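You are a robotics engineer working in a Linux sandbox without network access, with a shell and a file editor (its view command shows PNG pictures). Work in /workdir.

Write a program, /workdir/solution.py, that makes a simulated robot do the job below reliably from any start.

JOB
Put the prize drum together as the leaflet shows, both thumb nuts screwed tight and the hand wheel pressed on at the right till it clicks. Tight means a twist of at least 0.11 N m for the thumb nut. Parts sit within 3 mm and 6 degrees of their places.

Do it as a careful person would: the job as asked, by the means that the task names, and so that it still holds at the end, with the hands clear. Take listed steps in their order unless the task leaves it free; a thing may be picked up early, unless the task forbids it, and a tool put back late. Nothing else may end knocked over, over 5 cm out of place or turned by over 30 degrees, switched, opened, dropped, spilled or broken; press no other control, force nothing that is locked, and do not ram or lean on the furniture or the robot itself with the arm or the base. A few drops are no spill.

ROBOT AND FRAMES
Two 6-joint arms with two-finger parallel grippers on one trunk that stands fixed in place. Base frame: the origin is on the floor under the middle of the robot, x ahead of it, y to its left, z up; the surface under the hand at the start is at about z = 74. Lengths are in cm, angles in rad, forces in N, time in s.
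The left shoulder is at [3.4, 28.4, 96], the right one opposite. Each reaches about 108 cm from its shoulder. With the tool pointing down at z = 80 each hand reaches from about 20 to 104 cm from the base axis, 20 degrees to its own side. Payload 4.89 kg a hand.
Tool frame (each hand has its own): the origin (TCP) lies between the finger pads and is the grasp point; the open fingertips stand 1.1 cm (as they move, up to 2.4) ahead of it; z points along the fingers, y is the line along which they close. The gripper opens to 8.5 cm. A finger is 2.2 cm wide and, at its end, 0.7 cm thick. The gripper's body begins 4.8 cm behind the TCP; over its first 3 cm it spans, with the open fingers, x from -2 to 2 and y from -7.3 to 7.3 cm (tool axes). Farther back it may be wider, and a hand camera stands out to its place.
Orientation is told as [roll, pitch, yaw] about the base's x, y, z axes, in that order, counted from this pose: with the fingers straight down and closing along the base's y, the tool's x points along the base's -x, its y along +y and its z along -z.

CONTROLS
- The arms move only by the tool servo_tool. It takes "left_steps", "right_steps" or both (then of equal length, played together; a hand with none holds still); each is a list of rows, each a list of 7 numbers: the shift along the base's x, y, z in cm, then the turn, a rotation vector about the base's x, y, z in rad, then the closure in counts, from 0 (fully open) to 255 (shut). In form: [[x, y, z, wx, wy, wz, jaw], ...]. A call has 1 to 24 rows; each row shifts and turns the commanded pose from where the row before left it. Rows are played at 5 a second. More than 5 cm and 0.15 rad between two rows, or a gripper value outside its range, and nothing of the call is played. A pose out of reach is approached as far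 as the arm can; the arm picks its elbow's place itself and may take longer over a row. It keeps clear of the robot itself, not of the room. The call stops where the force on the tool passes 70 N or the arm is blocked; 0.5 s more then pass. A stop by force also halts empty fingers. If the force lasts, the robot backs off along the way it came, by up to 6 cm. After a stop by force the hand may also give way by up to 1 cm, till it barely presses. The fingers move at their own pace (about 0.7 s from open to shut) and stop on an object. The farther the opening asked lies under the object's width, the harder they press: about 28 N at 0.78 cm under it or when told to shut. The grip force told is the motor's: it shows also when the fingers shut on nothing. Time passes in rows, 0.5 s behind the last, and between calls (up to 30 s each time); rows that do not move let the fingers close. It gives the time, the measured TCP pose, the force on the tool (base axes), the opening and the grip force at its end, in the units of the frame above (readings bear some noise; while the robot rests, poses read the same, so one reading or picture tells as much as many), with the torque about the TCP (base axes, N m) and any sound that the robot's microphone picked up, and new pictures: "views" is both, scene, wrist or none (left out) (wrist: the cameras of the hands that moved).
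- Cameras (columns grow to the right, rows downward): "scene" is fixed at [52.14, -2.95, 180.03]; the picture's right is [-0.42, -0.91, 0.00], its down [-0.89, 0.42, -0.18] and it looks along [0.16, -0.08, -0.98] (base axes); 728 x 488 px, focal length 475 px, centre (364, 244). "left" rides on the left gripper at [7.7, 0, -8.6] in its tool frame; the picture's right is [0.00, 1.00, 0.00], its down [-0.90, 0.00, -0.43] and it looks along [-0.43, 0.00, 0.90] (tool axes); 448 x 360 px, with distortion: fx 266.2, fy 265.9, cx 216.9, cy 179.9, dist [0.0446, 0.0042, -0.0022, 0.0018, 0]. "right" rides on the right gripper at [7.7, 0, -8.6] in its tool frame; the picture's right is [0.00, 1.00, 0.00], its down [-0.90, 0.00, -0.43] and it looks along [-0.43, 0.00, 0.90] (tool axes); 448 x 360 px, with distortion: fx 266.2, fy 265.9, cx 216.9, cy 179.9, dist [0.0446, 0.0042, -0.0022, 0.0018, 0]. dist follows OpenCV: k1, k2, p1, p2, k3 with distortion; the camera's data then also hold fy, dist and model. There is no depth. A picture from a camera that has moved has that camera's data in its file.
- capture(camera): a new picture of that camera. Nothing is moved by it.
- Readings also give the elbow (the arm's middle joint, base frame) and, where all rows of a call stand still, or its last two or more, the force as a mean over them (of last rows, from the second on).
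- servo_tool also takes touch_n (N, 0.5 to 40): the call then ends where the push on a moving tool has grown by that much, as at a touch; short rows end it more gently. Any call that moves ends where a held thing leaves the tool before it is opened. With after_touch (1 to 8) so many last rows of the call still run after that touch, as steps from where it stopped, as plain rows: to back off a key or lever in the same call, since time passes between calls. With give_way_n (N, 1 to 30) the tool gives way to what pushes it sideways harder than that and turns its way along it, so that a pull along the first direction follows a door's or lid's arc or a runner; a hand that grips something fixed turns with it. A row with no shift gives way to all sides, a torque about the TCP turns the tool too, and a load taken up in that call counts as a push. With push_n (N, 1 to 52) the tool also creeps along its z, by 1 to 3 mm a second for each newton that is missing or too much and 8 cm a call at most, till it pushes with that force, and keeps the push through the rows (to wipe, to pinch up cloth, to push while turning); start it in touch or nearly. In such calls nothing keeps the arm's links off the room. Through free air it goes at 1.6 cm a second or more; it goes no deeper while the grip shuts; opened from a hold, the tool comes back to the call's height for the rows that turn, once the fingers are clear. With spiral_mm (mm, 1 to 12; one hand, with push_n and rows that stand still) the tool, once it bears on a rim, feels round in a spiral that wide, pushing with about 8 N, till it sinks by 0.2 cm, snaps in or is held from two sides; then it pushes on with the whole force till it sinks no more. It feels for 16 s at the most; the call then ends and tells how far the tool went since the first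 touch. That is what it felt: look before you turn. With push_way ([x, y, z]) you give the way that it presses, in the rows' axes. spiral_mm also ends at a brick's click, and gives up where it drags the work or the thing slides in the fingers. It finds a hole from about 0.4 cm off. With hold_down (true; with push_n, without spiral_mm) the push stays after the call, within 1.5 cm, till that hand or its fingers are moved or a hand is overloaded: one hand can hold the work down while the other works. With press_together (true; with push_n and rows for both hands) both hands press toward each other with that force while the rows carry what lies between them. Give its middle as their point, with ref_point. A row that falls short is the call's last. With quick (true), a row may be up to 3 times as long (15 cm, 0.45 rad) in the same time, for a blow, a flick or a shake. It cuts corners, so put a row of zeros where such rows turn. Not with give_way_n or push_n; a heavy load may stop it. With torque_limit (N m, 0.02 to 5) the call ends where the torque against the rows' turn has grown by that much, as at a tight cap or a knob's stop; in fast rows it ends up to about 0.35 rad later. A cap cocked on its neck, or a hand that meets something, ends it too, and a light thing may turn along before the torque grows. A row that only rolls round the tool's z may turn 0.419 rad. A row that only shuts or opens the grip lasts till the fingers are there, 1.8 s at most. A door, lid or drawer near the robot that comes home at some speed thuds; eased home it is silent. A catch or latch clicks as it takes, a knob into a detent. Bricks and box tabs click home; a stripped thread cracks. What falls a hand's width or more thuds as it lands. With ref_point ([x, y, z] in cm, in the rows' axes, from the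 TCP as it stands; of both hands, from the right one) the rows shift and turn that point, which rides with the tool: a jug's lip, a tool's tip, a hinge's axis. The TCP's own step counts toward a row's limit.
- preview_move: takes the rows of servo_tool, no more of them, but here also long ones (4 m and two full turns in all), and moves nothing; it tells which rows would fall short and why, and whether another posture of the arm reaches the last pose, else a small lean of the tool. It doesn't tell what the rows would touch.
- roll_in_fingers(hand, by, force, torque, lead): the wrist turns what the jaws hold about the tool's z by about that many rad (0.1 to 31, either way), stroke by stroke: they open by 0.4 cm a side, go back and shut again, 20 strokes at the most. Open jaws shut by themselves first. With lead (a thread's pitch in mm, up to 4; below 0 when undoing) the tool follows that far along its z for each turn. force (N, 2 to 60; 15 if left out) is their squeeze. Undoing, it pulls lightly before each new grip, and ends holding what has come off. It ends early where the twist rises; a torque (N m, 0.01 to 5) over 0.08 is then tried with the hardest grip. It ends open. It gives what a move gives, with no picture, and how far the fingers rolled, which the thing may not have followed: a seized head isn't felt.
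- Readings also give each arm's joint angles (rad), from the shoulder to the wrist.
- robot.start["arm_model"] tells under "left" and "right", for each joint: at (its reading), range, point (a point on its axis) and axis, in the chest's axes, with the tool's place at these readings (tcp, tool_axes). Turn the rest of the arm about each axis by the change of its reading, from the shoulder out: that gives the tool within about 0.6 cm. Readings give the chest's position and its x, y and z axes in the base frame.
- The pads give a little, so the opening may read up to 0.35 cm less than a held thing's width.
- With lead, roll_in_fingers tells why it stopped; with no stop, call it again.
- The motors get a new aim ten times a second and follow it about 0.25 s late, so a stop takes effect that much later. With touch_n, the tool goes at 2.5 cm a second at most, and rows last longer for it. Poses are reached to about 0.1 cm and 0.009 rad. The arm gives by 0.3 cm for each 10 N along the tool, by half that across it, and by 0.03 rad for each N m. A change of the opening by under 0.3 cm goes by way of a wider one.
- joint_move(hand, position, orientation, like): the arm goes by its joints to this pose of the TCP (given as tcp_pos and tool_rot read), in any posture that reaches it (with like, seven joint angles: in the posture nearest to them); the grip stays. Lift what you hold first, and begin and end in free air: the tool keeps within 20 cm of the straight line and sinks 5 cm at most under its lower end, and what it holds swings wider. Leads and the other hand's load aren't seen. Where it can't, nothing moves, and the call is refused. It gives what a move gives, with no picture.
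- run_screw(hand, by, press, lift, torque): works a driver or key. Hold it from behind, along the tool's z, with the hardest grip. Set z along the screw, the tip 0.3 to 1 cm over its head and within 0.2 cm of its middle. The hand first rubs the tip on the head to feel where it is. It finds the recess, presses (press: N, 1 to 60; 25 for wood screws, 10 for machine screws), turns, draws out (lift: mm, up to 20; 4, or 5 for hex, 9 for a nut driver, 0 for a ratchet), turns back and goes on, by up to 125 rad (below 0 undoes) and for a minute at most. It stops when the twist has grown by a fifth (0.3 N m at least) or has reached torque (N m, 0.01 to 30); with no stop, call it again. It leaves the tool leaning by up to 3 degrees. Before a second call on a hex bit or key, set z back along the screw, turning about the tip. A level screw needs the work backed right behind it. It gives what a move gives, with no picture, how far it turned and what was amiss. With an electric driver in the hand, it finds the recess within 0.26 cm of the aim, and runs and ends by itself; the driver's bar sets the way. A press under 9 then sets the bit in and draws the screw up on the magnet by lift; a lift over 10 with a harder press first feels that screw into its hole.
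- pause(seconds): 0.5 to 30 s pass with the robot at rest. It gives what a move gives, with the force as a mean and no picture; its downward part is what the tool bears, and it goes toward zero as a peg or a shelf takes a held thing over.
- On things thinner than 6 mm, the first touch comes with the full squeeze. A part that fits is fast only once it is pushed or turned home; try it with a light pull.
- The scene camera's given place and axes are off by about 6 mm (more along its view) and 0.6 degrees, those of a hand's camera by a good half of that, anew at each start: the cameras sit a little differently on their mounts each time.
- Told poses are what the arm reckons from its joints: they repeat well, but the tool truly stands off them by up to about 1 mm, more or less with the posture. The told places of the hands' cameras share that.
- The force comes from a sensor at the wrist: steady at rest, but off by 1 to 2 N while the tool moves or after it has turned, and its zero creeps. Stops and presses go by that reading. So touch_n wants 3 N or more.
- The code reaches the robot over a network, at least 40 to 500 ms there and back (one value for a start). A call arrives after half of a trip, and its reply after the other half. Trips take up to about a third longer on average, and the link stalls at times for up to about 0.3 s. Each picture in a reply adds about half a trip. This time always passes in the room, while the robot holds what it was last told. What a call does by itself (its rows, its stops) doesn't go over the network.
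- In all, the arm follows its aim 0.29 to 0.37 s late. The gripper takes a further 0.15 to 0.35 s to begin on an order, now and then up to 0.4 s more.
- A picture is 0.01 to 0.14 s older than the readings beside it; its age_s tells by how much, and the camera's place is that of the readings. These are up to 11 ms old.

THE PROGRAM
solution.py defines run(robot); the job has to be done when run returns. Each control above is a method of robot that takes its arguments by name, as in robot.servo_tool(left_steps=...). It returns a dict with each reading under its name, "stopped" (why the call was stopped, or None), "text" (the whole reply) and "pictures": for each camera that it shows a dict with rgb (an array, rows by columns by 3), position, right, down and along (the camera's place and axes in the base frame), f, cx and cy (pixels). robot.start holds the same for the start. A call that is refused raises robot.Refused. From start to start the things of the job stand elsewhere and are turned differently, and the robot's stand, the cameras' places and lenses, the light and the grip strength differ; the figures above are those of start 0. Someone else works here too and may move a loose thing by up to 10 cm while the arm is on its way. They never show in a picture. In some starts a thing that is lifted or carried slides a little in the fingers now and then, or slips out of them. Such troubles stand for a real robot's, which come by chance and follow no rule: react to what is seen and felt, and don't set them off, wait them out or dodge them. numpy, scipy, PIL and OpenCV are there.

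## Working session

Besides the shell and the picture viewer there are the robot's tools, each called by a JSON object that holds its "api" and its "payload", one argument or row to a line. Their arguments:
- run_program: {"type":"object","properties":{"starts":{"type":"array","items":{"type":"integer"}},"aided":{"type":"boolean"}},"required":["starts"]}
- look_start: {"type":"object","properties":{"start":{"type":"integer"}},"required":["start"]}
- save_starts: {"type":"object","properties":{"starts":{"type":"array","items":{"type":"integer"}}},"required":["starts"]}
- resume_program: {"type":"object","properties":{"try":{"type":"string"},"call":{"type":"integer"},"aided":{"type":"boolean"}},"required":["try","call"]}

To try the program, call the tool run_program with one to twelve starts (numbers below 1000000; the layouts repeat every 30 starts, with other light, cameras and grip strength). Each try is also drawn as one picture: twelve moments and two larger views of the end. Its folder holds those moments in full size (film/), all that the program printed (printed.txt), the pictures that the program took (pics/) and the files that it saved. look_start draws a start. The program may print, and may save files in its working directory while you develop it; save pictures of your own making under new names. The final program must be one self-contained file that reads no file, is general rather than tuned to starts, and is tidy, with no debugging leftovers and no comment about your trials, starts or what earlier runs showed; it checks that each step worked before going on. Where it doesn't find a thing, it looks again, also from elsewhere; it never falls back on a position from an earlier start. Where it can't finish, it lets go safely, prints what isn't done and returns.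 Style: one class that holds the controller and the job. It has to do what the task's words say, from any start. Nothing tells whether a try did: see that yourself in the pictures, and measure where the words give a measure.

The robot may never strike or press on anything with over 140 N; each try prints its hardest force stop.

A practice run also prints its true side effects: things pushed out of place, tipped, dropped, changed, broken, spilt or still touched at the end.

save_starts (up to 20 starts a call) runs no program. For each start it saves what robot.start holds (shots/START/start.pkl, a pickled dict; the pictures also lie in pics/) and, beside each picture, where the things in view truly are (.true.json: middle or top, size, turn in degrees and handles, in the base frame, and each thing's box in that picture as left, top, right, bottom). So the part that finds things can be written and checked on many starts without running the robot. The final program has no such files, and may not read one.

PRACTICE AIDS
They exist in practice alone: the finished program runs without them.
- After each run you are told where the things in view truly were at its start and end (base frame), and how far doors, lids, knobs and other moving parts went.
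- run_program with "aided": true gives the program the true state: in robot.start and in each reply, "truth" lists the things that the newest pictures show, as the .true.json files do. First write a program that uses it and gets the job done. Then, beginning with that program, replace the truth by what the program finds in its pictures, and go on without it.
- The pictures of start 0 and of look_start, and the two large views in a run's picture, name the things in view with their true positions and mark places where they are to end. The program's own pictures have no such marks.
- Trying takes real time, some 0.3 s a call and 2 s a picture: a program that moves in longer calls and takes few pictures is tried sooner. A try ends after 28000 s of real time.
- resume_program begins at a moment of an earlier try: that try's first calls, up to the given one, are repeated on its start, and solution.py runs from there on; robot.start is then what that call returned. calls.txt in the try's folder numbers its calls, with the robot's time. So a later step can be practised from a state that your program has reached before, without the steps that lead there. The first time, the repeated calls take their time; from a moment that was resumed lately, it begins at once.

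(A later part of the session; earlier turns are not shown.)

{"api": "run_program", "payload": {
  "starts": [79,70,72,73,74,75,76,77],
  "aided": true
}}

```text
start 79: the program ran to its end; ended at 851 s after 337 calls; force stops 0; side effects: none; picture: runs/018_start79/film.png
truly, at the start (base frame, cm): drum base middle [82.9, -5.4, 75.4], turned -104.0 degrees; drum post middle [69.7, 25.7, 80.9], turned -4.0 degrees; drum post middle [78.7, 25.0, 80.9], turned -4.0 degrees; prize drum middle [79.8, -35.7, 79.6], turned 153.0 degrees; catch dish middle [63.2, -9.4, 75.1], turned 74.0 degrees; thumb nut middle [93.8, 12.9, 74.9], turned -177.0 degrees; thumb nut middle [80.9, 40.4, 75.7], turned -112.0 degrees; hand wheel middle [65.3, -39.4, 76.2], turned 138.0 degrees; drum post tray middle [72.7, 31.0, 75.2], turned -94.0 degrees; drum wheel tray middle [75.2, -35.9, 74.7], turned -81.0 degrees
truly, at the end (base frame, cm): drum base middle [78.7, -3.7, 75.4], turned -105.0 degrees; drum post middle [83.3, 2.1, 81.0], turned -105.0 degrees; drum post middle [79.8, -11.1, 80.9], turned -105.0 degrees; prize drum middle [81.4, -5.4, 85.3], turned -15.0 degrees; catch dish middle [73.7, -2.4, 77.3], turned 74.0 degrees; thumb nut middle [83.4, 2.2, 87.0], turned 130.0 degrees; thumb nut middle [79.8, -11.1, 87.0], turned 101.0 degrees; hand wheel middle [79.0, -14.4, 85.3], turned 165.0 degrees
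The prize drum is put together.

start 70: the program ran to its end; ended at 719 s after 317 calls; force stops 0; side effects: none; picture: runs/018_start70/film.png
truly, at the start (base frame, cm): drum base middle [72.4, -17.6, 75.4], turned -15.0 degrees; drum post middle [66.0, 15.0, 80.9], turned -3.0 degrees; drum post middle [75.0, 14.5, 80.9], turned -3.0 degrees; prize drum middle [76.9, -44.7, 79.6], turned 151.0 degrees; catch dish middle [60.1, -2.2, 75.1], turned 83.0 degrees; thumb nut middle [78.0, 27.0, 75.7], turned 151.0 degrees; thumb nut middle [66.1, 27.2, 75.7], turned 104.0 degrees; hand wheel middle [63.3, -54.2, 76.2], turned 10.0 degrees; drum post tray middle [68.8, 20.3, 75.2], turned -93.0 degrees
truly, at the end (base frame, cm): drum base middle [72.4, -17.6, 75.4], turned -15.0 degrees; drum post middle [79.8, -16.4, 80.9], turned -15.0 degrees; drum post middle [66.5, -12.9, 81.0], turned -15.0 degrees; prize drum middle [74.0, -14.8, 85.3], turned -105.0 degrees; catch dish middle [71.1, -22.6, 77.3], turned 83.0 degrees; thumb nut middle [66.4, -12.9, 87.0], turned 158.0 degrees; thumb nut middle [79.8, -16.4, 87.0], turned 30.0 degrees; hand wheel middle [83.1, -17.2, 85.3], turned -105.0 degrees
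The prize drum is put together.

start 72: the program ran to its end; ended at 1037 s after 435 calls; force stops 0; side effects: none; picture: runs/018_start72/film.png
truly, at the start (base frame, cm): drum base middle [73.3, -13.0, 75.4], turned -73.0 degrees; drum post middle [71.6, 12.4, 80.9], turned 7.0 degrees; drum post middle [80.6, 13.5, 80.9], turned 7.0 degrees; prize drum middle [78.6, -43.2, 79.6], turned 143.0 degrees; catch dish middle [90.7, 8.4, 75.1], turned 25.0 degrees; thumb nut middle [102.8, 26.8, 74.9], turned -108.0 degrees; thumb nut middle [78.2, 19.2, 75.7], turned 168.0 degrees; hand wheel middle [65.6, -44.4, 76.2], turned 26.0 degrees; drum post tray middle [73.4, 18.2, 75.2], turned -83.0 degrees; drum wheel tray middle [74.1, -42.4, 74.7], turned -92.0 degrees
truly, at the end (base frame, cm): drum base middle [73.3, -13.0, 75.4], turned -73.0 degrees; drum post middle [74.2, -5.6, 80.9], turned -73.0 degrees; drum post middle [78.2, -18.6, 80.9], turned -73.0 degrees; prize drum middle [76.5, -13.0, 85.3], turned 17.0 degrees; catch dish middle [68.4, -14.5, 77.3], turned 9.0 degrees; thumb nut middle [74.2, -5.6, 87.0], turned -113.0 degrees; thumb nut middle [78.2, -18.6, 87.0], turned 178.0 degrees; hand wheel middle [79.2, -22.0, 85.3], turned 17.0 degrees
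Setback with the dish in the recess: the fingers missed the dish.
Setback with the dish in the recess: the dish is no longer between the fingers.
Setback with the left post in its socket: the post lies where no hand can take it.
The prize drum is put together.

start 73: the program ran to its end; ended at 806 s after 358 calls; force stops 0; side effects: none; picture: runs/018_start73/film.png
truly, at the start (base frame, cm): drum base middle [65.5, -12.7, 75.4], turned 102.0 degrees; drum post middle [64.7, 10.6, 80.9], turned -5.0 degrees; drum post middle [73.7, 9.7, 80.9], turned -5.0 degrees; prize drum middle [69.6, -46.4, 79.6], turned 156.0 degrees; catch dish middle [60.6, 25.2, 75.9], turned -157.0 degrees; thumb nut middle [77.0, 22.3, 75.7], turned 131.0 degrees; thumb nut middle [69.5, 24.8, 75.7], turned -77.0 degrees; hand wheel middle [51.1, -49.0, 75.4], turned -44.0 degrees; drum post tray middle [67.8, 15.8, 75.2], turned -95.0 degrees
truly, at the end (base frame, cm): drum base middle [65.5, -12.7, 75.4], turned 102.0 degrees; drum post middle [64.0, -20.0, 81.0], turned 102.0 degrees; drum post middle [61.2, -6.6, 81.0], turned -78.0 degrees; prize drum middle [62.4, -12.4, 85.3], turned 12.0 degrees; catch dish middle [70.6, -11.6, 77.3], turned -168.0 degrees; thumb nut middle [61.1, -6.5, 87.0], turned 88.0 degrees; thumb nut middle [64.0, -20.1, 87.0], turned -84.0 degrees; hand wheel middle [60.4, -3.3, 85.3], turned 12.0 degrees
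Setback with the hand wheel pressed on: the fingers met something on their way to the wheel.
The prize drum is put together.

start 74: the program ran to its end; ended at 742 s after 307 calls; force stops 0; side effects: none; picture: runs/018_start74/film.png
truly, at the start (base frame, cm): drum base middle [67.0, -11.0, 75.4], turned -82.0 degrees; drum post middle [65.9, 13.8, 80.9], turned -2.0 degrees; drum post middle [74.8, 13.4, 80.9], turned -2.0 degrees; prize drum middle [73.2, -44.9, 79.6], turned 156.0 degrees; catch dish middle [84.1, 18.9, 75.1], turned 11.0 degrees; thumb nut middle [74.0, 18.4, 75.7], turned 136.0 degrees; thumb nut middle [62.4, 29.9, 75.7], turned 17.0 degrees; hand wheel middle [78.9, -27.8, 75.4], turned -1.0 degrees; drum post tray middle [68.6, 19.2, 75.2], turned -92.0 degrees; drum wheel tray middle [68.6, -44.5, 74.7], turned -88.0 degrees
truly, at the end (base frame, cm): drum base middle [67.1, -10.9, 75.4], turned -81.0 degrees; drum post middle [71.1, -17.2, 81.0], turned -81.0 degrees; drum post middle [69.0, -3.6, 81.0], turned 99.0 degrees; prize drum middle [70.2, -11.3, 85.3], turned 9.0 degrees; catch dish middle [62.0, -11.7, 77.3], turned 4.0 degrees; thumb nut middle [71.1, -17.2, 87.0], turned 141.0 degrees; thumb nut middle [69.0, -3.5, 87.0], turned -30.0 degrees; hand wheel middle [71.6, -20.5, 85.3], turned -171.0 degrees
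The prize drum is put together.

start 75: the program ran to its end; ended at 1001 s after 412 calls; force stops 0; side effects: none; picture: runs/018_start75/film.png
truly, at the start (base frame, cm): drum base middle [72.9, -11.8, 75.4], turned 67.0 degrees; drum post middle [61.1, 11.0, 80.9], turned 8.0 degrees; drum post middle [70.0, 12.2, 80.9], turned 8.0 degrees; prize drum middle [71.0, -46.7, 79.6], turned 147.0 degrees; catch dish middle [81.1, 25.5, 75.1], turned 22.0 degrees; thumb nut middle [69.1, 17.0, 75.7], turned -81.0 degrees; thumb nut middle [63.0, 16.1, 75.7], turned 108.0 degrees; hand wheel middle [59.7, -50.8, 76.2], turned -144.0 degrees; drum post tray middle [62.8, 16.8, 75.2], turned -82.0 degrees; prize drum leaflet middle [97.7, -11.6, 87.3], turned -90.0 degrees; drum wheel tray middle [66.5, -46.4, 74.7], turned -87.0 degrees
truly, at the end (base frame, cm): drum base middle [72.9, -11.8, 75.4], turned 67.0 degrees; drum post middle [67.5, -16.9, 81.0], turned -113.0 degrees; prize drum middle [70.5, -9.8, 85.3], turned -24.0 degrees; catch dish middle [77.7, -13.8, 77.3], turned -2.0 degrees; thumb nut middle [67.4, -17.0, 87.0], turned -82.0 degrees; thumb nut middle [72.9, -4.3, 87.0], turned 106.0 degrees
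Setback with the hand wheel pressed on: the fingers met something on their way to the wheel.
Setback with the hand wheel pressed on: the fingers met something on their way to the wheel.
The prize drum is put together.

start 76: the program ran to its end; ended at 822 s after 342 calls; force stops 0; side effects: none; picture: runs/018_start76/film.png
truly, at the start (base frame, cm): drum base middle [74.8, -5.1, 75.4], turned 17.0 degrees; drum post middle [69.2, 19.0, 80.9], turned 0.0 degrees; drum post middle [78.2, 18.9, 80.9], turned 0.0 degrees; prize drum middle [78.2, -41.2, 79.6], turned 153.0 degrees; catch dish middle [63.5, 30.5, 75.9], turned 72.0 degrees; thumb nut middle [82.0, 26.3, 75.7], turned -50.0 degrees; thumb nut middle [77.5, 13.9, 75.7], turned -96.0 degrees; hand wheel middle [80.7, -22.6, 75.4], turned -31.0 degrees; drum post tray middle [71.8, 24.5, 75.2], turned -90.0 degrees; drum wheel tray middle [73.7, -40.6, 74.7], turned -90.0 degrees
truly, at the end (base frame, cm): drum base middle [74.8, -5.1, 75.4], turned 17.0 degrees; drum post middle [67.4, -4.2, 81.0], turned 17.0 degrees; drum post middle [80.5, -0.2, 80.9], turned 17.0 degrees; prize drum middle [74.9, -1.9, 85.3], turned 107.0 degrees; catch dish middle [76.3, -10.0, 77.3], turned 75.0 degrees; thumb nut middle [80.5, -0.2, 87.0], turned -40.0 degrees; thumb nut middle [67.4, -4.2, 87.0], turned -16.0 degrees; hand wheel middle [83.9, 0.7, 85.3], turned -73.0 degrees
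The prize drum is put together.

start 77: the program ran to its end; ended at 818 s after 369 calls; force stops 0; side effects: none; picture: runs/018_start77/film.png
truly, at the start (base frame, cm): drum base middle [77.7, -5.6, 75.4], turned -25.0 degrees; drum post middle [67.8, 17.9, 80.9], turned -1.0 degrees; drum post middle [76.8, 17.7, 80.9], turned -1.0 degrees; prize drum middle [73.2, -39.1, 79.6], turned 149.0 degrees; catch dish middle [58.4, 0.1, 75.1], turned -25.0 degrees; thumb nut middle [86.5, 24.7, 74.9], turned 162.0 degrees; thumb nut middle [72.4, 32.2, 75.7], turned 54.0 degrees; hand wheel middle [67.2, -24.1, 75.4], turned 179.0 degrees; drum wheel tray middle [68.8, -38.0, 74.7], turned -96.0 degrees; drum post tray middle [70.4, 23.4, 75.2], turned -91.0 degrees; prize drum leaflet middle [103.1, -8.1, 87.3], turned -86.0 degrees
truly, at the end (base frame, cm): drum base middle [77.7, -5.6, 75.4], turned -25.0 degrees; drum post middle [85.1, -5.7, 80.9], turned -25.0 degrees; drum post middle [72.8, 0.0, 80.9], turned -25.0 degrees; prize drum middle [79.9, -3.3, 85.3], turned 65.0 degrees; catch dish middle [75.5, -10.3, 77.3], turned -20.0 degrees; thumb nut middle [72.8, 0.0, 87.0], turned 168.0 degrees; thumb nut middle [85.1, -5.7, 87.0], turned 5.0 degrees; hand wheel middle [88.4, -7.2, 85.3], turned -115.0 degrees
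The prize drum is put together.
```

```bash
cd /workdir && ls && cat build.sh && wc -l src/*.py && ls runs | tail -5
```

```text
__pycache__
build.sh
dev
pics
runs
shots
solution.py
src
start0
v
#!/bin/bash
cd /workdir
if [ "$1" = final ]; then cat src/[a-g]_*.py > solution.py; else cat src/[a-g]_*.py dev/debug.py > solution.py; fi
python -m py_compile solution.py && wc -l solution.py
   74 src/a_head.py
   52 src/b_shapes.py
  120 src/c_parts.py
  190 src/d_vision.py
  167 src/e_find.py
  201 src/f_arm.py
  637 src/g_job.py
 1441 total
018_start74
018_start75
018_start76
018_start77
018_start79
```

```bash
cd /workdir && cat src/g_job.py
```

```text
# ---------------------------------------------------------------------------- the job

ATTEMPTS = 8
NUT_TORQUE = 0.15


class DrumAssembly:
    """Holds the robot, what it knows of the things on the table, and the job.

    A step that goes wrong raises RuntimeError and is begun anew; a thing that is nowhere to be found
    raises LookupError and ends the job.
    """

    def __init__(self, robot):
        self.robot = robot
        self.readings = robot.start
        self.heard = []
        self.picture_numbers = itertools.count(1)
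        self.jaws = dict.fromkeys(HANDS, 0)
        self.mounts = {hand: [] for hand in HANDS}
        self.casts = {name: wood_cast(picture["rgb"].astype(np.float32))
                      for name, picture in robot.start["pictures"].items()}
        self.models = dict(MODELS)
        self.expected = {kind: KINDS[kind]["count"] for kind in KINDS}
        self.things = []
        self.load = None
        self.refuted = []
        self.last_grasp, self.failed_grasps = None, []
        self.done = {}

    # ------------------------------------------------------------------ moving

    def call(self, control, **arguments):
        """Uses one of the robot's controls and tells why it stopped early, if it did."""
        try:
            self.readings = getattr(self.robot, control)(**arguments)
        except self.robot.Refused as refusal:
            raise RuntimeError(f"the robot refused a move: {refusal}")
        self.heard += [line for line in self.readings["text"].splitlines() if line.startswith("heard")]
        if self.load and abs(self.width(self.load["hand"]) - self.load["width"]) > 0.7:
            kind, self.load = self.load["kind"], None
            raise RuntimeError(f"the {kind} is no longer between the fingers")
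        return self.readings["stopped"]

    def tool(self, hand):
        axes = Rotation.from_euler("xyz", self.readings[hand + "_tool_rot"]).as_matrix() @ DOWN
        return pose(self.readings[hand + "_tcp_pos"], axes)

    def width(self, hand):
        return self.readings[hand + "_gripper_width"]

    def is_at(self, hand, goal, shift, twist):
        step = step_between(self.tool(hand), goal)
        return np.linalg.norm(step[:3]) < shift and np.linalg.norm(step[3:]) < twist

    def play(self, hand, steps, **options):
        """Plays shifts and turns of a hand and tells why they were stopped, if they were."""
        rows = [[*map(float, step), self.jaws[hand]] for step in steps]
        for first in range(0, len(rows), 24):
            stopped = self.call("servo_tool", **{hand + "_steps": rows[first:first + 24]}, **options)
            if stopped:
                return stopped
        return None

    def follow(self, hand, path, pace, **options):
        """Moves a hand through these poses by at most this many cm a row."""
        steps = []
        for a, b in zip([self.tool(hand), *path], path):
            step = step_between(a, b)
            count = math.ceil(max(np.linalg.norm(step[:3]) / pace, np.linalg.norm(step[3:]) / 0.14, 1e-9))
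            steps += [step / count] * count
        return self.play(hand, steps, **options)

    def move(self, hand, goal, pace=2.0):
        """Moves a hand straight to a pose through free air."""
        for _ in range(3):
            if self.is_at(hand, goal, 0.035, 0.005):
                return
            if self.follow(hand, [goal], pace):
                raise RuntimeError(f"the {hand} hand was stopped on its way")
        if not self.is_at(hand, goal, 0.6, 0.06):
            raise RuntimeError(f"the {hand} hand fell short of its aim")

    def travel(self, hand, goal):
        """Moves a hand to a pose over whatever lies between, with the other hand parked."""
        for other in HANDS:
            if other != hand and goal is not PARKED[hand]:
                self.park(other)
        spheres, scenery = hand_spheres(self.width(hand)), self.scenery()
        if self.load:
            corners = np.vstack([body["corners"] for body in MODELS[self.load["kind"]]["solids"]])
            corners = apply(self.load["held"], corners[::1 + len(corners) // 60])
            spheres = np.vstack([spheres, np.hstack([corners, np.tile([0, 1], (len(corners), 1))])])
        elif not self.is_at(hand, goal, 6.0, math.pi):
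            scenery.append(CLUTTER)
        if not self.is_at(hand, goal, 1.5, 0.15):
            if self.follow(hand, route(hand, self.tool(hand), goal, spheres, scenery)[1:], 4.0):
                raise RuntimeError(f"the {hand} hand was stopped on its way")
        self.move(hand, goal)

    def park(self, hand):
        if not self.is_at(hand, PARKED[hand], 2.0, 0.2):
            self.travel(hand, PARKED[hand])

    def set_jaws(self, hand, width):
        self.jaws[hand] = int(np.clip((OPEN - width) * 30, 0, 255))
        self.play(hand, np.zeros((1, 6)))

    def reach_for(self, hand, tool, width, kind):
        """From the stand-off, brings the fingers round a part of this width and shuts them on it."""
        self.set_jaws(hand, width + SLACK)
        self.move(hand, tool @ pose(-STAND_OFF * Z))
        if self.follow(hand, [tool], 0.4, touch_n=5):
            raise RuntimeError(f"the fingers met something on their way to the {kind}")
        self.move(hand, tool)
        self.set_jaws(hand, 0)
        if abs(self.width(hand) - width) > 0.55:
            raise RuntimeError(f"the fingers missed the {kind}")

    def withdraw(self, hand):
        """Opens the fingers a little, draws the hand back along them and opens them wide."""
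        if self.jaws[hand] == 255:
            self.set_jaws(hand, self.width(hand) + SLACK)
        self.move(hand, self.tool(hand) @ pose(-STAND_OFF * Z))
        self.set_jaws(hand, OPEN)

    # ------------------------------------------------------------------ seeing

    def known(self, kind):
        return [thing for thing in self.things if thing["kind"] == kind and not thing.get("gone")]

    def scenery(self, without=None):
        return [(thing["frame"], thing["model"]["solids"]) for thing in self.things if thing is not without]

    def screened(self, view, without=None):
        return dict(view, screens=view["screens"] + self.scenery(without))

    def view_of(self, camera, reply):
        """A picture with its camera's pose and lens, its colours and its edges."""
        picture = reply["pictures"][camera]
        rgb = picture["rgb"].astype(np.float32)
        view = dict(tints(rgb, self.casts[camera]), rgb=rgb, edges=edge_field(rgb), screens=[],
                    number=next(self.picture_numbers),
                    camera=pose(picture["position"], along(np.array(picture["along"]), np.array(picture["right"]))),
                    focal=np.array([picture["f"], picture.get("fy", picture["f"])]),
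                    centre=np.array([picture["cx"], picture["cy"]]), dist=np.array(picture.get("dist", np.zeros(5))))
        if camera in HANDS:
            tool, width = self.tool(camera), self.width(camera)
            view.update(tool=tool, camera=tool @ CAMERA_MOUNT, screens=[(tool, fingers(width))])
            if width > OPEN - 0.1 and len(self.mounts[camera]) < 12:
                self.mounts[camera].append(calibrate(view, width))
            view["camera"] = tool @ likeliest_mount(self.mounts[camera])
        return view

    def look(self, hand):
        self.play(hand, np.zeros((2, 6)), views="wrist")
        return self.view_of(hand, self.readings)

    def easiest(self, tools, width, scenery, extra=0.0):
        """Of these poses for an empty hand, the one that is best reached: its cost, the hand and the pose."""
        costs = np.array([difficulty(hand, tools, width, scenery) + extra + 0.1 * unlike(tools, self.tool(hand))
                          + 0.01 * np.linalg.norm(tools[:, :3, 3] - self.tool(hand)[:3, 3], axis=1) for hand in HANDS])
        k, best = np.unravel_index(costs.argmin(), costs.shape)
        return costs.min(), HANDS[k], tools[best]

    def look_down(self, place, distance):
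        """A picture of a place from the hand that can best take it, or None if neither can."""
        tools = np.array([pose(place, turn(Z * yaw * DEG) @ turn(Y * lean * DEG) @ DOWN)
                          @ pose(distance * unit(np.array([0.33, 0, -0.94])) - CAMERA_MOUNT[:3, 3])
                          for yaw in range(0, 360, 15) for lean in (15, 0, -15)])
        blocked = sum(hidden(place, (tools @ CAMERA_MOUNT)[:, :3, 3], *body) for body in self.scenery())
        cost, hand, tool = self.easiest(tools, OPEN, self.scenery() + [CLUTTER], np.tile([0, 0.2, 1], 24) + 3 * blocked)
        if cost >= BARRED:
            return None
        self.travel(hand, tool)
        return self.look(hand)

    def leads(self, view, kind):
        """Where a view may show a thing that is missing: a place, a radius and the ways it may rest there."""
        rests, radius = KINDS[kind]["rests"], KINDS[kind]["search"]
        leads = [(place, radius, rests) for place in patches(view, kind, self.floors(kind))]
        if kind == "post":
            leads = [(apply(rack["frame"], hole), 1.0, rests[:1])
                     for rack in self.known("rack") for hole in RACK_HOLES] + leads
        return [lead for lead in leads if kind != "rack" or floor_under(lead[0], self.things) == FELT]

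    def floors(self, kind):
        """The things that one of this kind may stand on."""
        return self.known("tray") + self.known("base") if kind in PARTS + ("rack",) else []

    def doubts(self, thing):
        """How often a thing of this kind was sought in vain at this place."""
        return sum(other["kind"] == thing["kind"] and not apart(middle_of(thing), [other]) for other in self.refuted)

    def credit(self, thing):
        return thing["match"] + thing["support"] + 0.5 * thing["close"] - self.doubts(thing)

    def survey(self, view, kinds):
        """Brings what is known of these kinds of things up to date with a view.

        A thing that is not where it was counts as gone, but is kept clear of till it turns up elsewhere.
        """
        for kind in (kind for kind in kinds if self.expected[kind]):
            before, found, gone = [thing for thing in self.things if thing["kind"] == kind], [], []
            self.things = [thing for thing in self.things if thing["kind"] != kind]
            scene, model, floors = self.screened(view), self.models[kind], self.floors(kind)
            for old in before:
                shown = share_shown(scene, old)
                thing = shown > 0.6 and recognise(scene, kind, model, floors, middle_of(old), 2.5, KINDS[kind]["rests"])
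                if thing and convincing(thing, foreseen=True) and apart(middle_of(thing), found):
                    found.append(thing)
                elif shown < 0.85 and not old.get("gone"):
                    found.append(old)
                else:
                    gone.append(dict(old, gone=True))
            sure = sum(thing["close"] and not self.doubts(thing) for thing in found) >= self.expected[kind]
            for place, radius, rests in [] if sure else self.leads(scene, kind):
                thing = apart(place, found) and recognise(scene, kind, model, floors, place, radius, rests)
                if (thing and convincing(thing, foreseen=radius <= 1) and share_shown(scene, thing) > 0.55
                        and apart(middle_of(thing), found)):
                    found.append(thing)
            self.things += (sorted(found, key=self.credit, reverse=True) + gone)[:self.expected[kind]]

    def inspect(self, place):
        view = self.look_down(place, 38.0)
        if view:
            self.survey(view, list(KINDS)[1:])

    def take_stock(self):
        """Finds all things anew in the scene picture, then looks closer at the base and at either side of it."""
        for hand in HANDS:
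            self.park(hand)
        self.things = [dict(thing, gone=thing["kind"] in PARTS) for thing in self.things]
        self.survey(self.view_of("scene", self.robot.capture(camera="scene")), KINDS)
        self.comb("base")
        for side in (-1, 0, 1):
            place = self.base()["frame"][:3, 3] + side * 32 * Y
            trays = [tray["frame"][:3, 3] for tray in self.known("tray")]
            self.inspect(next((tray for tray in trays if np.linalg.norm(tray - place) < 16), place))

    def comb(self, kind):
        """Looks at one patch of the table after another till a thing of this kind is known and not in doubt."""
        places = [middle_of(thing) for thing in self.things if thing["kind"] == kind]
        places += [np.array([x, y, TABLE]) for x in (55, 85) for y in (-60, -35, -10, 15, 35)]
        while places and all(self.doubts(thing) for thing in self.known(kind)):
            self.inspect(places.pop(0))
        if not self.known(kind):
            raise LookupError(f"no {kind} is to be seen on the table")

    def base(self):
        return next(thing for thing in self.things if thing["kind"] == "base")

    def measure_base(self, view):
        """Fits the base, with what is on it, to a close view and gives its pose."""
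        base = self.base()
        trials = [turned(base["frame"], Z * yaw * DEG, base["frame"][:3, 3]) for yaw in (-2, 0, 2)]
        start = thing_of(base["model"], base["frame"], (0.5, 0.5, 0.05, 0.003, 0.003, 0.03))
        seen = refind(self.screened(view, base), start, trials, grid(1.2, 0.15), 0.15)
        if seen["support"] < 0.4:
            raise RuntimeError("the base is not where it was")
        base["frame"] = flat(*seen["frame"][:2, 3], TABLE, yaw_of(seen["frame"]))
        return seen["frame"]

    def measure_load(self, view):
        """Fits the held part to a view: it may have slid down between the fingers or turned about them."""
        tool, kind = view["tool"], self.load["kind"]
        frame, (x, y, z) = tool @ self.load["held"], tool[:3, :3].T
        downs = unit(np.array([self.load["down"], -tool[2, :3]]) * [1, 0, 1])
        across = 0.07 + 0.2 * np.linalg.norm(downs[0] - downs[1])
        start = thing_of(MODELS[kind], frame, (0.05, across, 0.3, 0.02, 0.004, 0.004),
                         tool[:3, :3] @ along(downs.sum(0), Y), apply(inverse(self.load["held"]), Z))
        trials = [turned(frame, y * tilt * DEG, tool[:3, 3] + z) for tilt in range(-30, 31, 3)]
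        seen = refind(self.screened(view), start, trials, grid(1.5, 0.15, x, z), 0.15)
        if seen["support"] < 0.4:
            raise RuntimeError(f"the {kind} does not sit as it should between the fingers")
        self.load["held"] = inverse(tool) @ seen["frame"]
        view["screens"] = view["screens"] + [(seen["frame"], MODELS[kind]["solids"])]

    def sits(self, view, kind, place):
        """Whether a view shows a part at its place on the base."""
        body, middle = MODELS[kind], KINDS[kind]["middle"] * Z
        goal = self.base()["frame"] @ place
        goal = self.measure_base(dict(view, screens=view["screens"] + [(goal, body["solids"])])) @ place
        start = thing_of(body, goal, (0.2, 0.2, 0.2, 0.03, 0.03, 1.0 if kind == "drum" else 0.05), goal[:3, :3], middle)
< truncated lines 287-338 >
                onward = np.minimum(direct, by_spot.min(0))
        total = taking + onward[..., None]
        k, grasp, spin = np.unravel_index(total.argmin(), total.shape)
        spot = None if onward[k, grasp] == direct[k, grasp] else spots[by_spot[:, k, grasp].argmin()]
        return dict(cost=total.min(), thing=thing, hand=HANDS[k], width=GRASPS[kind][grasp][0],
                    tool=tools[grasp, spin], spot=spot)

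    def placing(self, frame):
        """The cost and the tool's pose for bringing the held part to this pose, or to one that looks the same."""
        hand = self.load["hand"]
        tools = frame @ SPINS[self.load["kind"]] @ inverse(self.load["held"])
        costs = (lean_cost(tools, False) + difficulty(hand, tools, self.load["width"] + SLACK, self.scenery())
                 + 0.2 * unlike(tools, self.tool(hand)))
        return costs.min(), tools[costs.argmin()]

    def placing_pose(self, frame):
        cost, tool = self.placing(frame)
        if cost >= BARRED:
            raise RuntimeError(f"the {self.load['kind']} cannot be put there as it is held")
        return tool

    def turning(self, nut):
        """The cost, the hand and the tool's pose for turning a nut that sits at this pose."""
        tools = nut @ SPINS["nut"] @ pose(2.7 * Z, DOWN)
        costs = np.array([sum(difficulty(hand, tools @ flat(0, 0, 0, roll), NUT_WIDTH + SLACK, self.scenery())
                              for roll in (0, 1.3, 2.6)) + 0.2 * unlike(tools, self.tool(hand))
                          + 0.05 * np.linalg.norm(self.tool(hand)[:3, 3] - nut[:3, 3]) for hand in HANDS])
        k, spin = np.unravel_index(costs.argmin(), costs.shape)
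        return costs.min(), HANDS[k], tools[spin]

    def haul(self):
        """The shortest clear shift of the base, if it needs one, after which a hand can turn either nut."""
        base = self.base()
        corners = apply(base["frame"], oblong(20, 17, 1.3))
        rim = np.linspace(corners, np.roll(corners, 1, 0), 30)
        for shift in sorted(grid(12, 1), key=np.linalg.norm):
            margin = 0.7 if shift.any() else 0.2
            if shift.any() and (shift[0] >= 0 or distances(rim + shift, self.scenery(base)).min() < 0.9):
                continue
            if all(self.turning(shifted(base["frame"], shift + margin * X) @ place)[0] < BARRED
                   for _, kind, place, *_ in STEPS if kind == "nut"):
                return shift
        raise RuntimeError("the base cannot be brought within reach")

    # ------------------------------------------------------------------ handling

    def draw_base_near(self):
        """Draws the bare base toward the robot, with the fingertips in its recess, till all of it is within reach."""
        for _ in range(6):
            shift = self.haul()
            if not shift.any():
                return
            floor = self.base()["frame"] @ pose(RECESS)
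            tools = floor @ spins(24) @ pose((fingertip(0) + 0.15) * Z, DOWN)
            cost, hand, tool = self.easiest(tools, 0, self.scenery(self.base()))
            if cost >= BARRED:
                raise RuntimeError("no hand reaches the base's recess")
            self.travel(hand, shifted(tool, STAND_OFF * Z))
            self.set_jaws(hand, 0)
            self.follow(hand, [shifted(tool, -Z)], 0.3, touch_n=4)
            if not self.is_at(hand, tool, 0.4, 0.1):
                raise RuntimeError("the fingertips missed the base's recess")
            pressed = shifted(self.tool(hand), -0.25 * Z)
            self.follow(hand, [pressed, shifted(pressed, shift + 1.25 * unit(shift))], 0.3, touch_n=25)
            self.move(hand, shifted(self.tool(hand), STAND_OFF * Z - 0.5 * unit(shift)))
            self.set_jaws(hand, OPEN)
            self.base()["frame"] = shifted(self.base()["frame"], shift)
            self.inspect(self.base()["frame"][:3, 3])
        raise RuntimeError("the base does not come within reach")

    def approach(self, kind, place):
        """Brings a hand to the stand-off of a loose part that is meant for this place; gives the plan for it."""
        view = None
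        for _ in range(6):
            plans = [self.plan(thing, self.base()["frame"] @ place) for thing in self.known(kind)]
            plan = min(plans, key=lambda plan: plan["cost"] + 3 * self.doubts(plan["thing"]))
            thing, hand, stand_off = plan["thing"], plan["hand"], plan["tool"] @ pose(-STAND_OFF * Z)
            if plan["cost"] >= BARRED:
                self.refuted += self.known(kind)
                raise RuntimeError(f"the {kind} lies where no hand can take it")
            if view and thing["seen_in"] == view["number"] and self.is_at(hand, stand_off, 1.5, 0.3):
                return plan
            self.last_grasp = plan["tool"]
            self.travel(hand, stand_off)
            view = self.look(hand)
            self.survey(view, PARTS)
            if all(other["seen_in"] != view["number"] for other in self.known(kind)):
                self.refuted.append(thing)
                raise RuntimeError(f"the {kind} is not where it was")
        raise RuntimeError(f"the {kind} is not to be seen well from close by")

    def pick_up(self, kind, place):
        """Takes a loose part that is meant for this place on the base; gives the spot of a stop on the way."""
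        plan = self.approach(kind, place)
        thing, hand = plan["thing"], plan["hand"]
        self.things = [other for other in self.things if other is not thing]
        self.reach_for(hand, plan["tool"], plan["width"], kind)
        tool = self.tool(hand)
        self.load = dict(kind=kind, hand=hand, width=plan["width"], held=inverse(tool) @ thing["frame"],
                         down=-tool[2, :3])
        self.move(hand, shifted(tool, 4 * Z), 0.8)
        return plan["spot"]

    def let_go(self):
        hand, self.load = self.load["hand"], None
        self.withdraw(hand)

    def put_down(self, spot, measure=True):
        """Lowers the held part onto a free spot till it touches, and lets go of it."""
        hand = self.load["hand"]
        self.travel(hand, shifted(self.placing_pose(spot["frame"]), 3 * Z))
        if measure:
            self.measure_load(self.look(hand))
        tool = self.placing_pose(spot["frame"])
        self.move(hand, shifted(tool, 2.5 * Z))
        self.follow(hand, [shifted(tool, -1.5 * Z)], 0.12, touch_n=3)
        self.let_go()
        self.things.append(dict(spot, match=1.0, support=1.0, close=True, seen_in=None))

    def line_up(self, place, way_out, depth):
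        """Holds the part beside its place and measures both; gives the tool's pose for it there, and the way out."""
        hand, base, measured = self.load["hand"], self.base()["frame"], False
        for _ in range(4):
            tool, out = self.placing_pose(base @ place), base[:3, :3] @ way_out
            aside = tool[:3, 0] - (tool[:3, 0] @ out) * out
            lookout = shifted(tool, (depth + 1.5) * out - 2.5 * aside)
            if measured and self.is_at(hand, lookout, 1.0, 0.1):
                return tool, out
            self.travel(hand, lookout)
            view = self.look(hand)
            self.measure_load(view)
            base, measured = self.measure_base(view), True
        raise RuntimeError(f"the {self.load['kind']} does not stay in line with its place")

    def is_caught(self, hand):
        """Whether the held nut is on its stud: raised a little, it is then kept from moving sideways."""
        start = self.tool(hand)
        raised = shifted(start, 0.2 * Z)
        self.move(hand, raised)
        caught = self.follow(hand, [raised @ pose(1.1 * Y)], 0.08, touch_n=4)
        self.move(hand, raised, 0.2)
        if caught:
            self.follow(hand, [shifted(start, -1.2 * Z)], 0.08, touch_n=8)
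        return bool(caught)

    def push_home(self, tool, out, depth):
        """Tries once to push the held part in till the tool is at this pose; tells whether it went home."""
        hand, kind = self.load["hand"], self.load["kind"]
        pace, force = (0.06, 5) if kind == "wheel" else (0.08, 12)
        self.move(hand, shifted(tool, (depth + 0.5) * out))
        self.heard, gap = [], depth + 0.3
        for _ in range(5):
            touched = self.follow(hand, [shifted(tool, -1.2 * out)], pace, touch_n=force)
            gap, before = (self.tool(hand) - tool)[:3, 3] @ out, gap
            if kind == "wheel":
                self.play(hand, np.zeros((1, 6)))
                home = any("snap" in sound for sound in self.heard)
            else:
                home = touched and gap < min(0.45 * depth, 0.35)
            if home or not touched or gap > before - 0.05:
                break
        if home or (kind == "nut" and touched and self.is_caught(hand)):
            return True
        self.move(hand, shifted(self.tool(hand), (depth + 1.0 - gap) * out), 0.5)
        return False

    def insert(self, place, way_out, depth):
        """Brings the held part to its place on the base; if it misses, it is aimed anew and tried round the aim."""
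        for offset in np.vstack([np.zeros((2, 3)), circle(0.12, 0, 4), circle(0.22, 0, 6)]):
            tool, out = self.line_up(place, way_out, depth)
            if self.push_home(shifted(tool, along(out, tool[:3, 1]) @ offset), out, depth):
                return
        raise RuntimeError(f"the {self.load['kind']} does not go into its place")

    def tighten(self, place):
        """Screws down the nut that sits on a stud at this place, till the twist has risen; gives the hand used."""
        for measured in (False, True):
            cost, hand, tool = self.turning(self.base()["frame"] @ place)
            if cost >= BARRED:
                raise RuntimeError("no hand can turn the nut")
            self.travel(hand, tool @ pose(-STAND_OFF * Z))
            if not measured:
                self.sits(self.look(hand), "nut", place)
        self.reach_for(hand, tool, NUT_WIDTH, "nut")
        for _ in range(4):
            self.call("roll_in_fingers", hand=hand, by=12, force=20, torque=NUT_TORQUE, lead=1.5)
            tight = "rose to the torque" in self.readings["text"]
            if tight:
                break
        self.set_jaws(hand, NUT_WIDTH + SLACK)
        self.withdraw(hand)
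        if not tight:
            raise RuntimeError("the nut does not come tight")
        return hand

    def free_hands(self):
        """Puts down what is held, and opens and withdraws the hands."""
        if self.load:
            spots = self.free_spots(self.load["kind"], self.scenery())
            try:
                self.put_down(min(spots, key=lambda spot: self.placing(spot["frame"])[0]), measure=False)
            except (RuntimeError, ValueError):
                if self.load:
                    tool = self.tool(self.load["hand"])
                    self.follow(self.load["hand"], [shifted(tool, (TABLE - tool[2, 3]) * Z)], 0.3, touch_n=4)
                    self.let_go()
        for hand in HANDS:
            if self.jaws[hand]:
                self.withdraw(hand)

    # ------------------------------------------------------------------ the steps

    def note_done(self):
        """Brings the base's model and the counts of loose parts into line with the steps that are done."""
        model = MODELS["base"]
        for kind, place in self.done.values():
            model = with_part(model, MOUNTED[kind], place)
            there = middle_of(dict(kind=kind, frame=self.base()["frame"] @ place))
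            self.things = [thing for thing in self.things if thing["kind"] != kind or apart(there, [thing])]
        self.models["base"] = self.base()["model"] = model
        for kind in PARTS:
            self.expected[kind] = KINDS[kind]["count"] - sum(kind == used for used, _ in self.done.values())

    def mount(self, kind, place, way_out, depth):
        """Brings a loose part to its place on the base and checks that it sits there."""
        self.comb(kind)
        for _ in range(4):
            spot = self.pick_up(kind, place)
            if spot is None:
                break
            self.put_down(spot)
        else:
            raise RuntimeError(f"no grasp brings the {kind} to its place")
        hand = self.load["hand"]
        self.insert(place, way_out, depth)
        self.let_go()
        if not (self.sits(self.look(hand), kind, place) or self.is_in_place(kind, place)):
            raise RuntimeError(f"the {kind} does not sit in its place")

    def attempt(self, name, kind, place, way_out, depth, again):
        """Tries one step of the leaflet; after a setback it first sees how things stand."""
        if again:
            self.free_hands()
            self.take_stock()
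        if not (again and self.is_in_place(kind, place)):
            if not self.done:
                self.draw_base_near()
            self.mount(kind, place, way_out, depth)
        if kind == "nut":
            hand, place = self.tighten(place), shifted(place, -NUT_RUN * Z)
            if not (self.sits(self.look(hand), kind, place) or self.is_in_place(kind, place)):
                raise RuntimeError("the nut is not down on its post")
        self.done[name] = kind, place
        self.note_done()

    def work(self, step):
        """Keeps at one step of the leaflet till it is done."""
        self.failed_grasps = []
        for count in range(ATTEMPTS):
            self.last_grasp = None
            try:
                return self.attempt(*step, again=count > 0)
            except RuntimeError as trouble:
                print(f"Setback with {step[0]}: {trouble}.")
                self.failed_grasps += [] if self.last_grasp is None else [self.last_grasp]
        raise LookupError(f"{ATTEMPTS} attempts at one step went wrong")

    def recheck(self, step):
        """Looks again at a part that only lies in its place, and puts it back if it has left it."""
        name, kind, place = step[:3]
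        del self.done[name]
        self.note_done()
        if self.is_in_place(kind, place):
            self.done[name] = kind, place
        else:
            self.work(step)

    def run(self):
        for hand in HANDS:
            self.view_of(hand, self.robot.start)
        try:
            self.take_stock()
            for step in STEPS:
                self.work(step)
            self.recheck(STEPS[0])
        except (RuntimeError, LookupError) as trouble:
            print(f"Giving up: {trouble}.")
        try:
            self.free_hands()
            for hand in HANDS:
                self.park(hand)
        except RuntimeError as trouble:
            print(f"The hands may not be clear: {trouble}.")
        undone = [name for name, *_ in STEPS if name not in self.done]
        print(f"Not done: {', '.join(undone)}." if undone else "The prize drum is put together.")


def run(robot):
    DrumAssembly(robot).run()
```

```bash
cd /workdir && sed -n 280,342p src/g_job.py
```

```text
    def sits(self, view, kind, place):
        """Whether a view shows a part at its place on the base."""
        body, middle = MODELS[kind], KINDS[kind]["middle"] * Z
        goal = self.base()["frame"] @ place
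        goal = self.measure_base(dict(view, screens=view["screens"] + [(goal, body["solids"])])) @ place
        start = thing_of(body, goal, (0.2, 0.2, 0.2, 0.03, 0.03, 1.0 if kind == "drum" else 0.05), goal[:3, :3], middle)
        trials = [goal @ spin for spin in spins(72)[:9 if kind == "drum" else 1]]
        seen = refind(self.screened(view), start, trials, grid(0.45, 0.15), 0.15)
        return (convincing(dict(seen, kind=kind), foreseen=True)
                and np.linalg.norm(apply(seen["frame"] - goal, middle)) < 0.4
                and angle(seen["frame"][:3, 2], goal[:3, 2]) < 6 * DEG)

    def is_in_place(self, kind, place):
        """Goes to look whether a part sits at its place on the base."""
        view = self.look_down(apply(self.base()["frame"] @ place, KINDS[kind]["middle"] * Z), 28.0)
        return view is not None and self.sits(view, kind, place)

    # ------------------------------------------------------------------ planning

    def free_spots(self, kind, scenery):
        """Poses at which a part can be put down, well clear of other things, between the trays' middles."""
        ends = [thing["frame"][:2, 3] for thing in self.things if thing["kind"] in ("tray", "base")]
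        points = np.array([[*(a + (b - a) * share), 0] for a, b in itertools.combinations_with_replacement(ends, 2)
                           for share in np.linspace(0, 1, 9)])
        points = (points[:, None] + grid(9, 3)).reshape(-1, 3)
        floors = floor_under(points, self.known("tray"))
        size = dict(post=7.0, drum=9.0).get(kind, 3.5)
        ring = np.vstack([circle(radius, 0.55, 24) for radius in np.arange(0, size, 0.5)])
        room = distances(points[:, None] + floors[:, None, None] * Z + ring, scenery).min(1)
        wide = distances(points + (floors[:, None] + 9) * Z, scenery)
        chosen = []
        for k in np.argsort(-wide, kind="stable"):
            if room[k] > 0.5 and len(chosen) < 12 and all(np.linalg.norm(points[k] - points[j]) > 10 for j in chosen):
                chosen.append(k)
        return [dict(kind=kind, model=MODELS[kind], frame=resting(kind, rest, *points[k, :2], floors[k], yaw * DEG))
                for k in chosen for rest in KINDS[kind]["rests"][:1 if kind == "drum" else 2]
                for yaw in (range(0, 360, 30) if len(rest[2]) > 1 else [0])]

    def plan(self, thing, goal):
        """The cheapest way to bring a part to its goal: its cost, the hand, the width held and the tool's pose.

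        With them comes the spot where the part must be put down and taken anew, or None.
        """
        kind, scenery = thing["kind"], self.scenery(thing)
        taking, tools = grasp_costs(kind, thing["frame"], scenery)
        for k, hand in enumerate(HANDS):
            taking[k] += (0.02 * np.linalg.norm(tools[..., :3, 3] - self.tool(hand)[:3, 3], axis=-1).clip(0, 40)
                          + 0.2 * unlike(tools, self.tool(hand)))
        for tool in self.failed_grasps:
            taking += 1 - unlike(tools, tool)
        direct = grasp_costs(kind, goal, scenery, resting_part=False)[0].min(2)
        onward, spots, by_spot = direct, [], None
        if (taking.min(2) + direct).min() > 7:
            spots = self.free_spots(kind, scenery)
        if spots:
            there = np.array([grasp_costs(kind, spot["frame"], scenery)[0].min(2) for spot in spots])
            for _ in range(2):
                by_spot = there + (there + onward).min((1, 2), keepdims=True) + 3
                onward = np.minimum(direct, by_spot.min(0))
        total = taking + onward[..., None]
        k, grasp, spin = np.unravel_index(total.argmin(), total.shape)
        spot = None if onward[k, grasp] == direct[k, grasp] else spots[by_spot[:, k, grasp].argmin()]
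```

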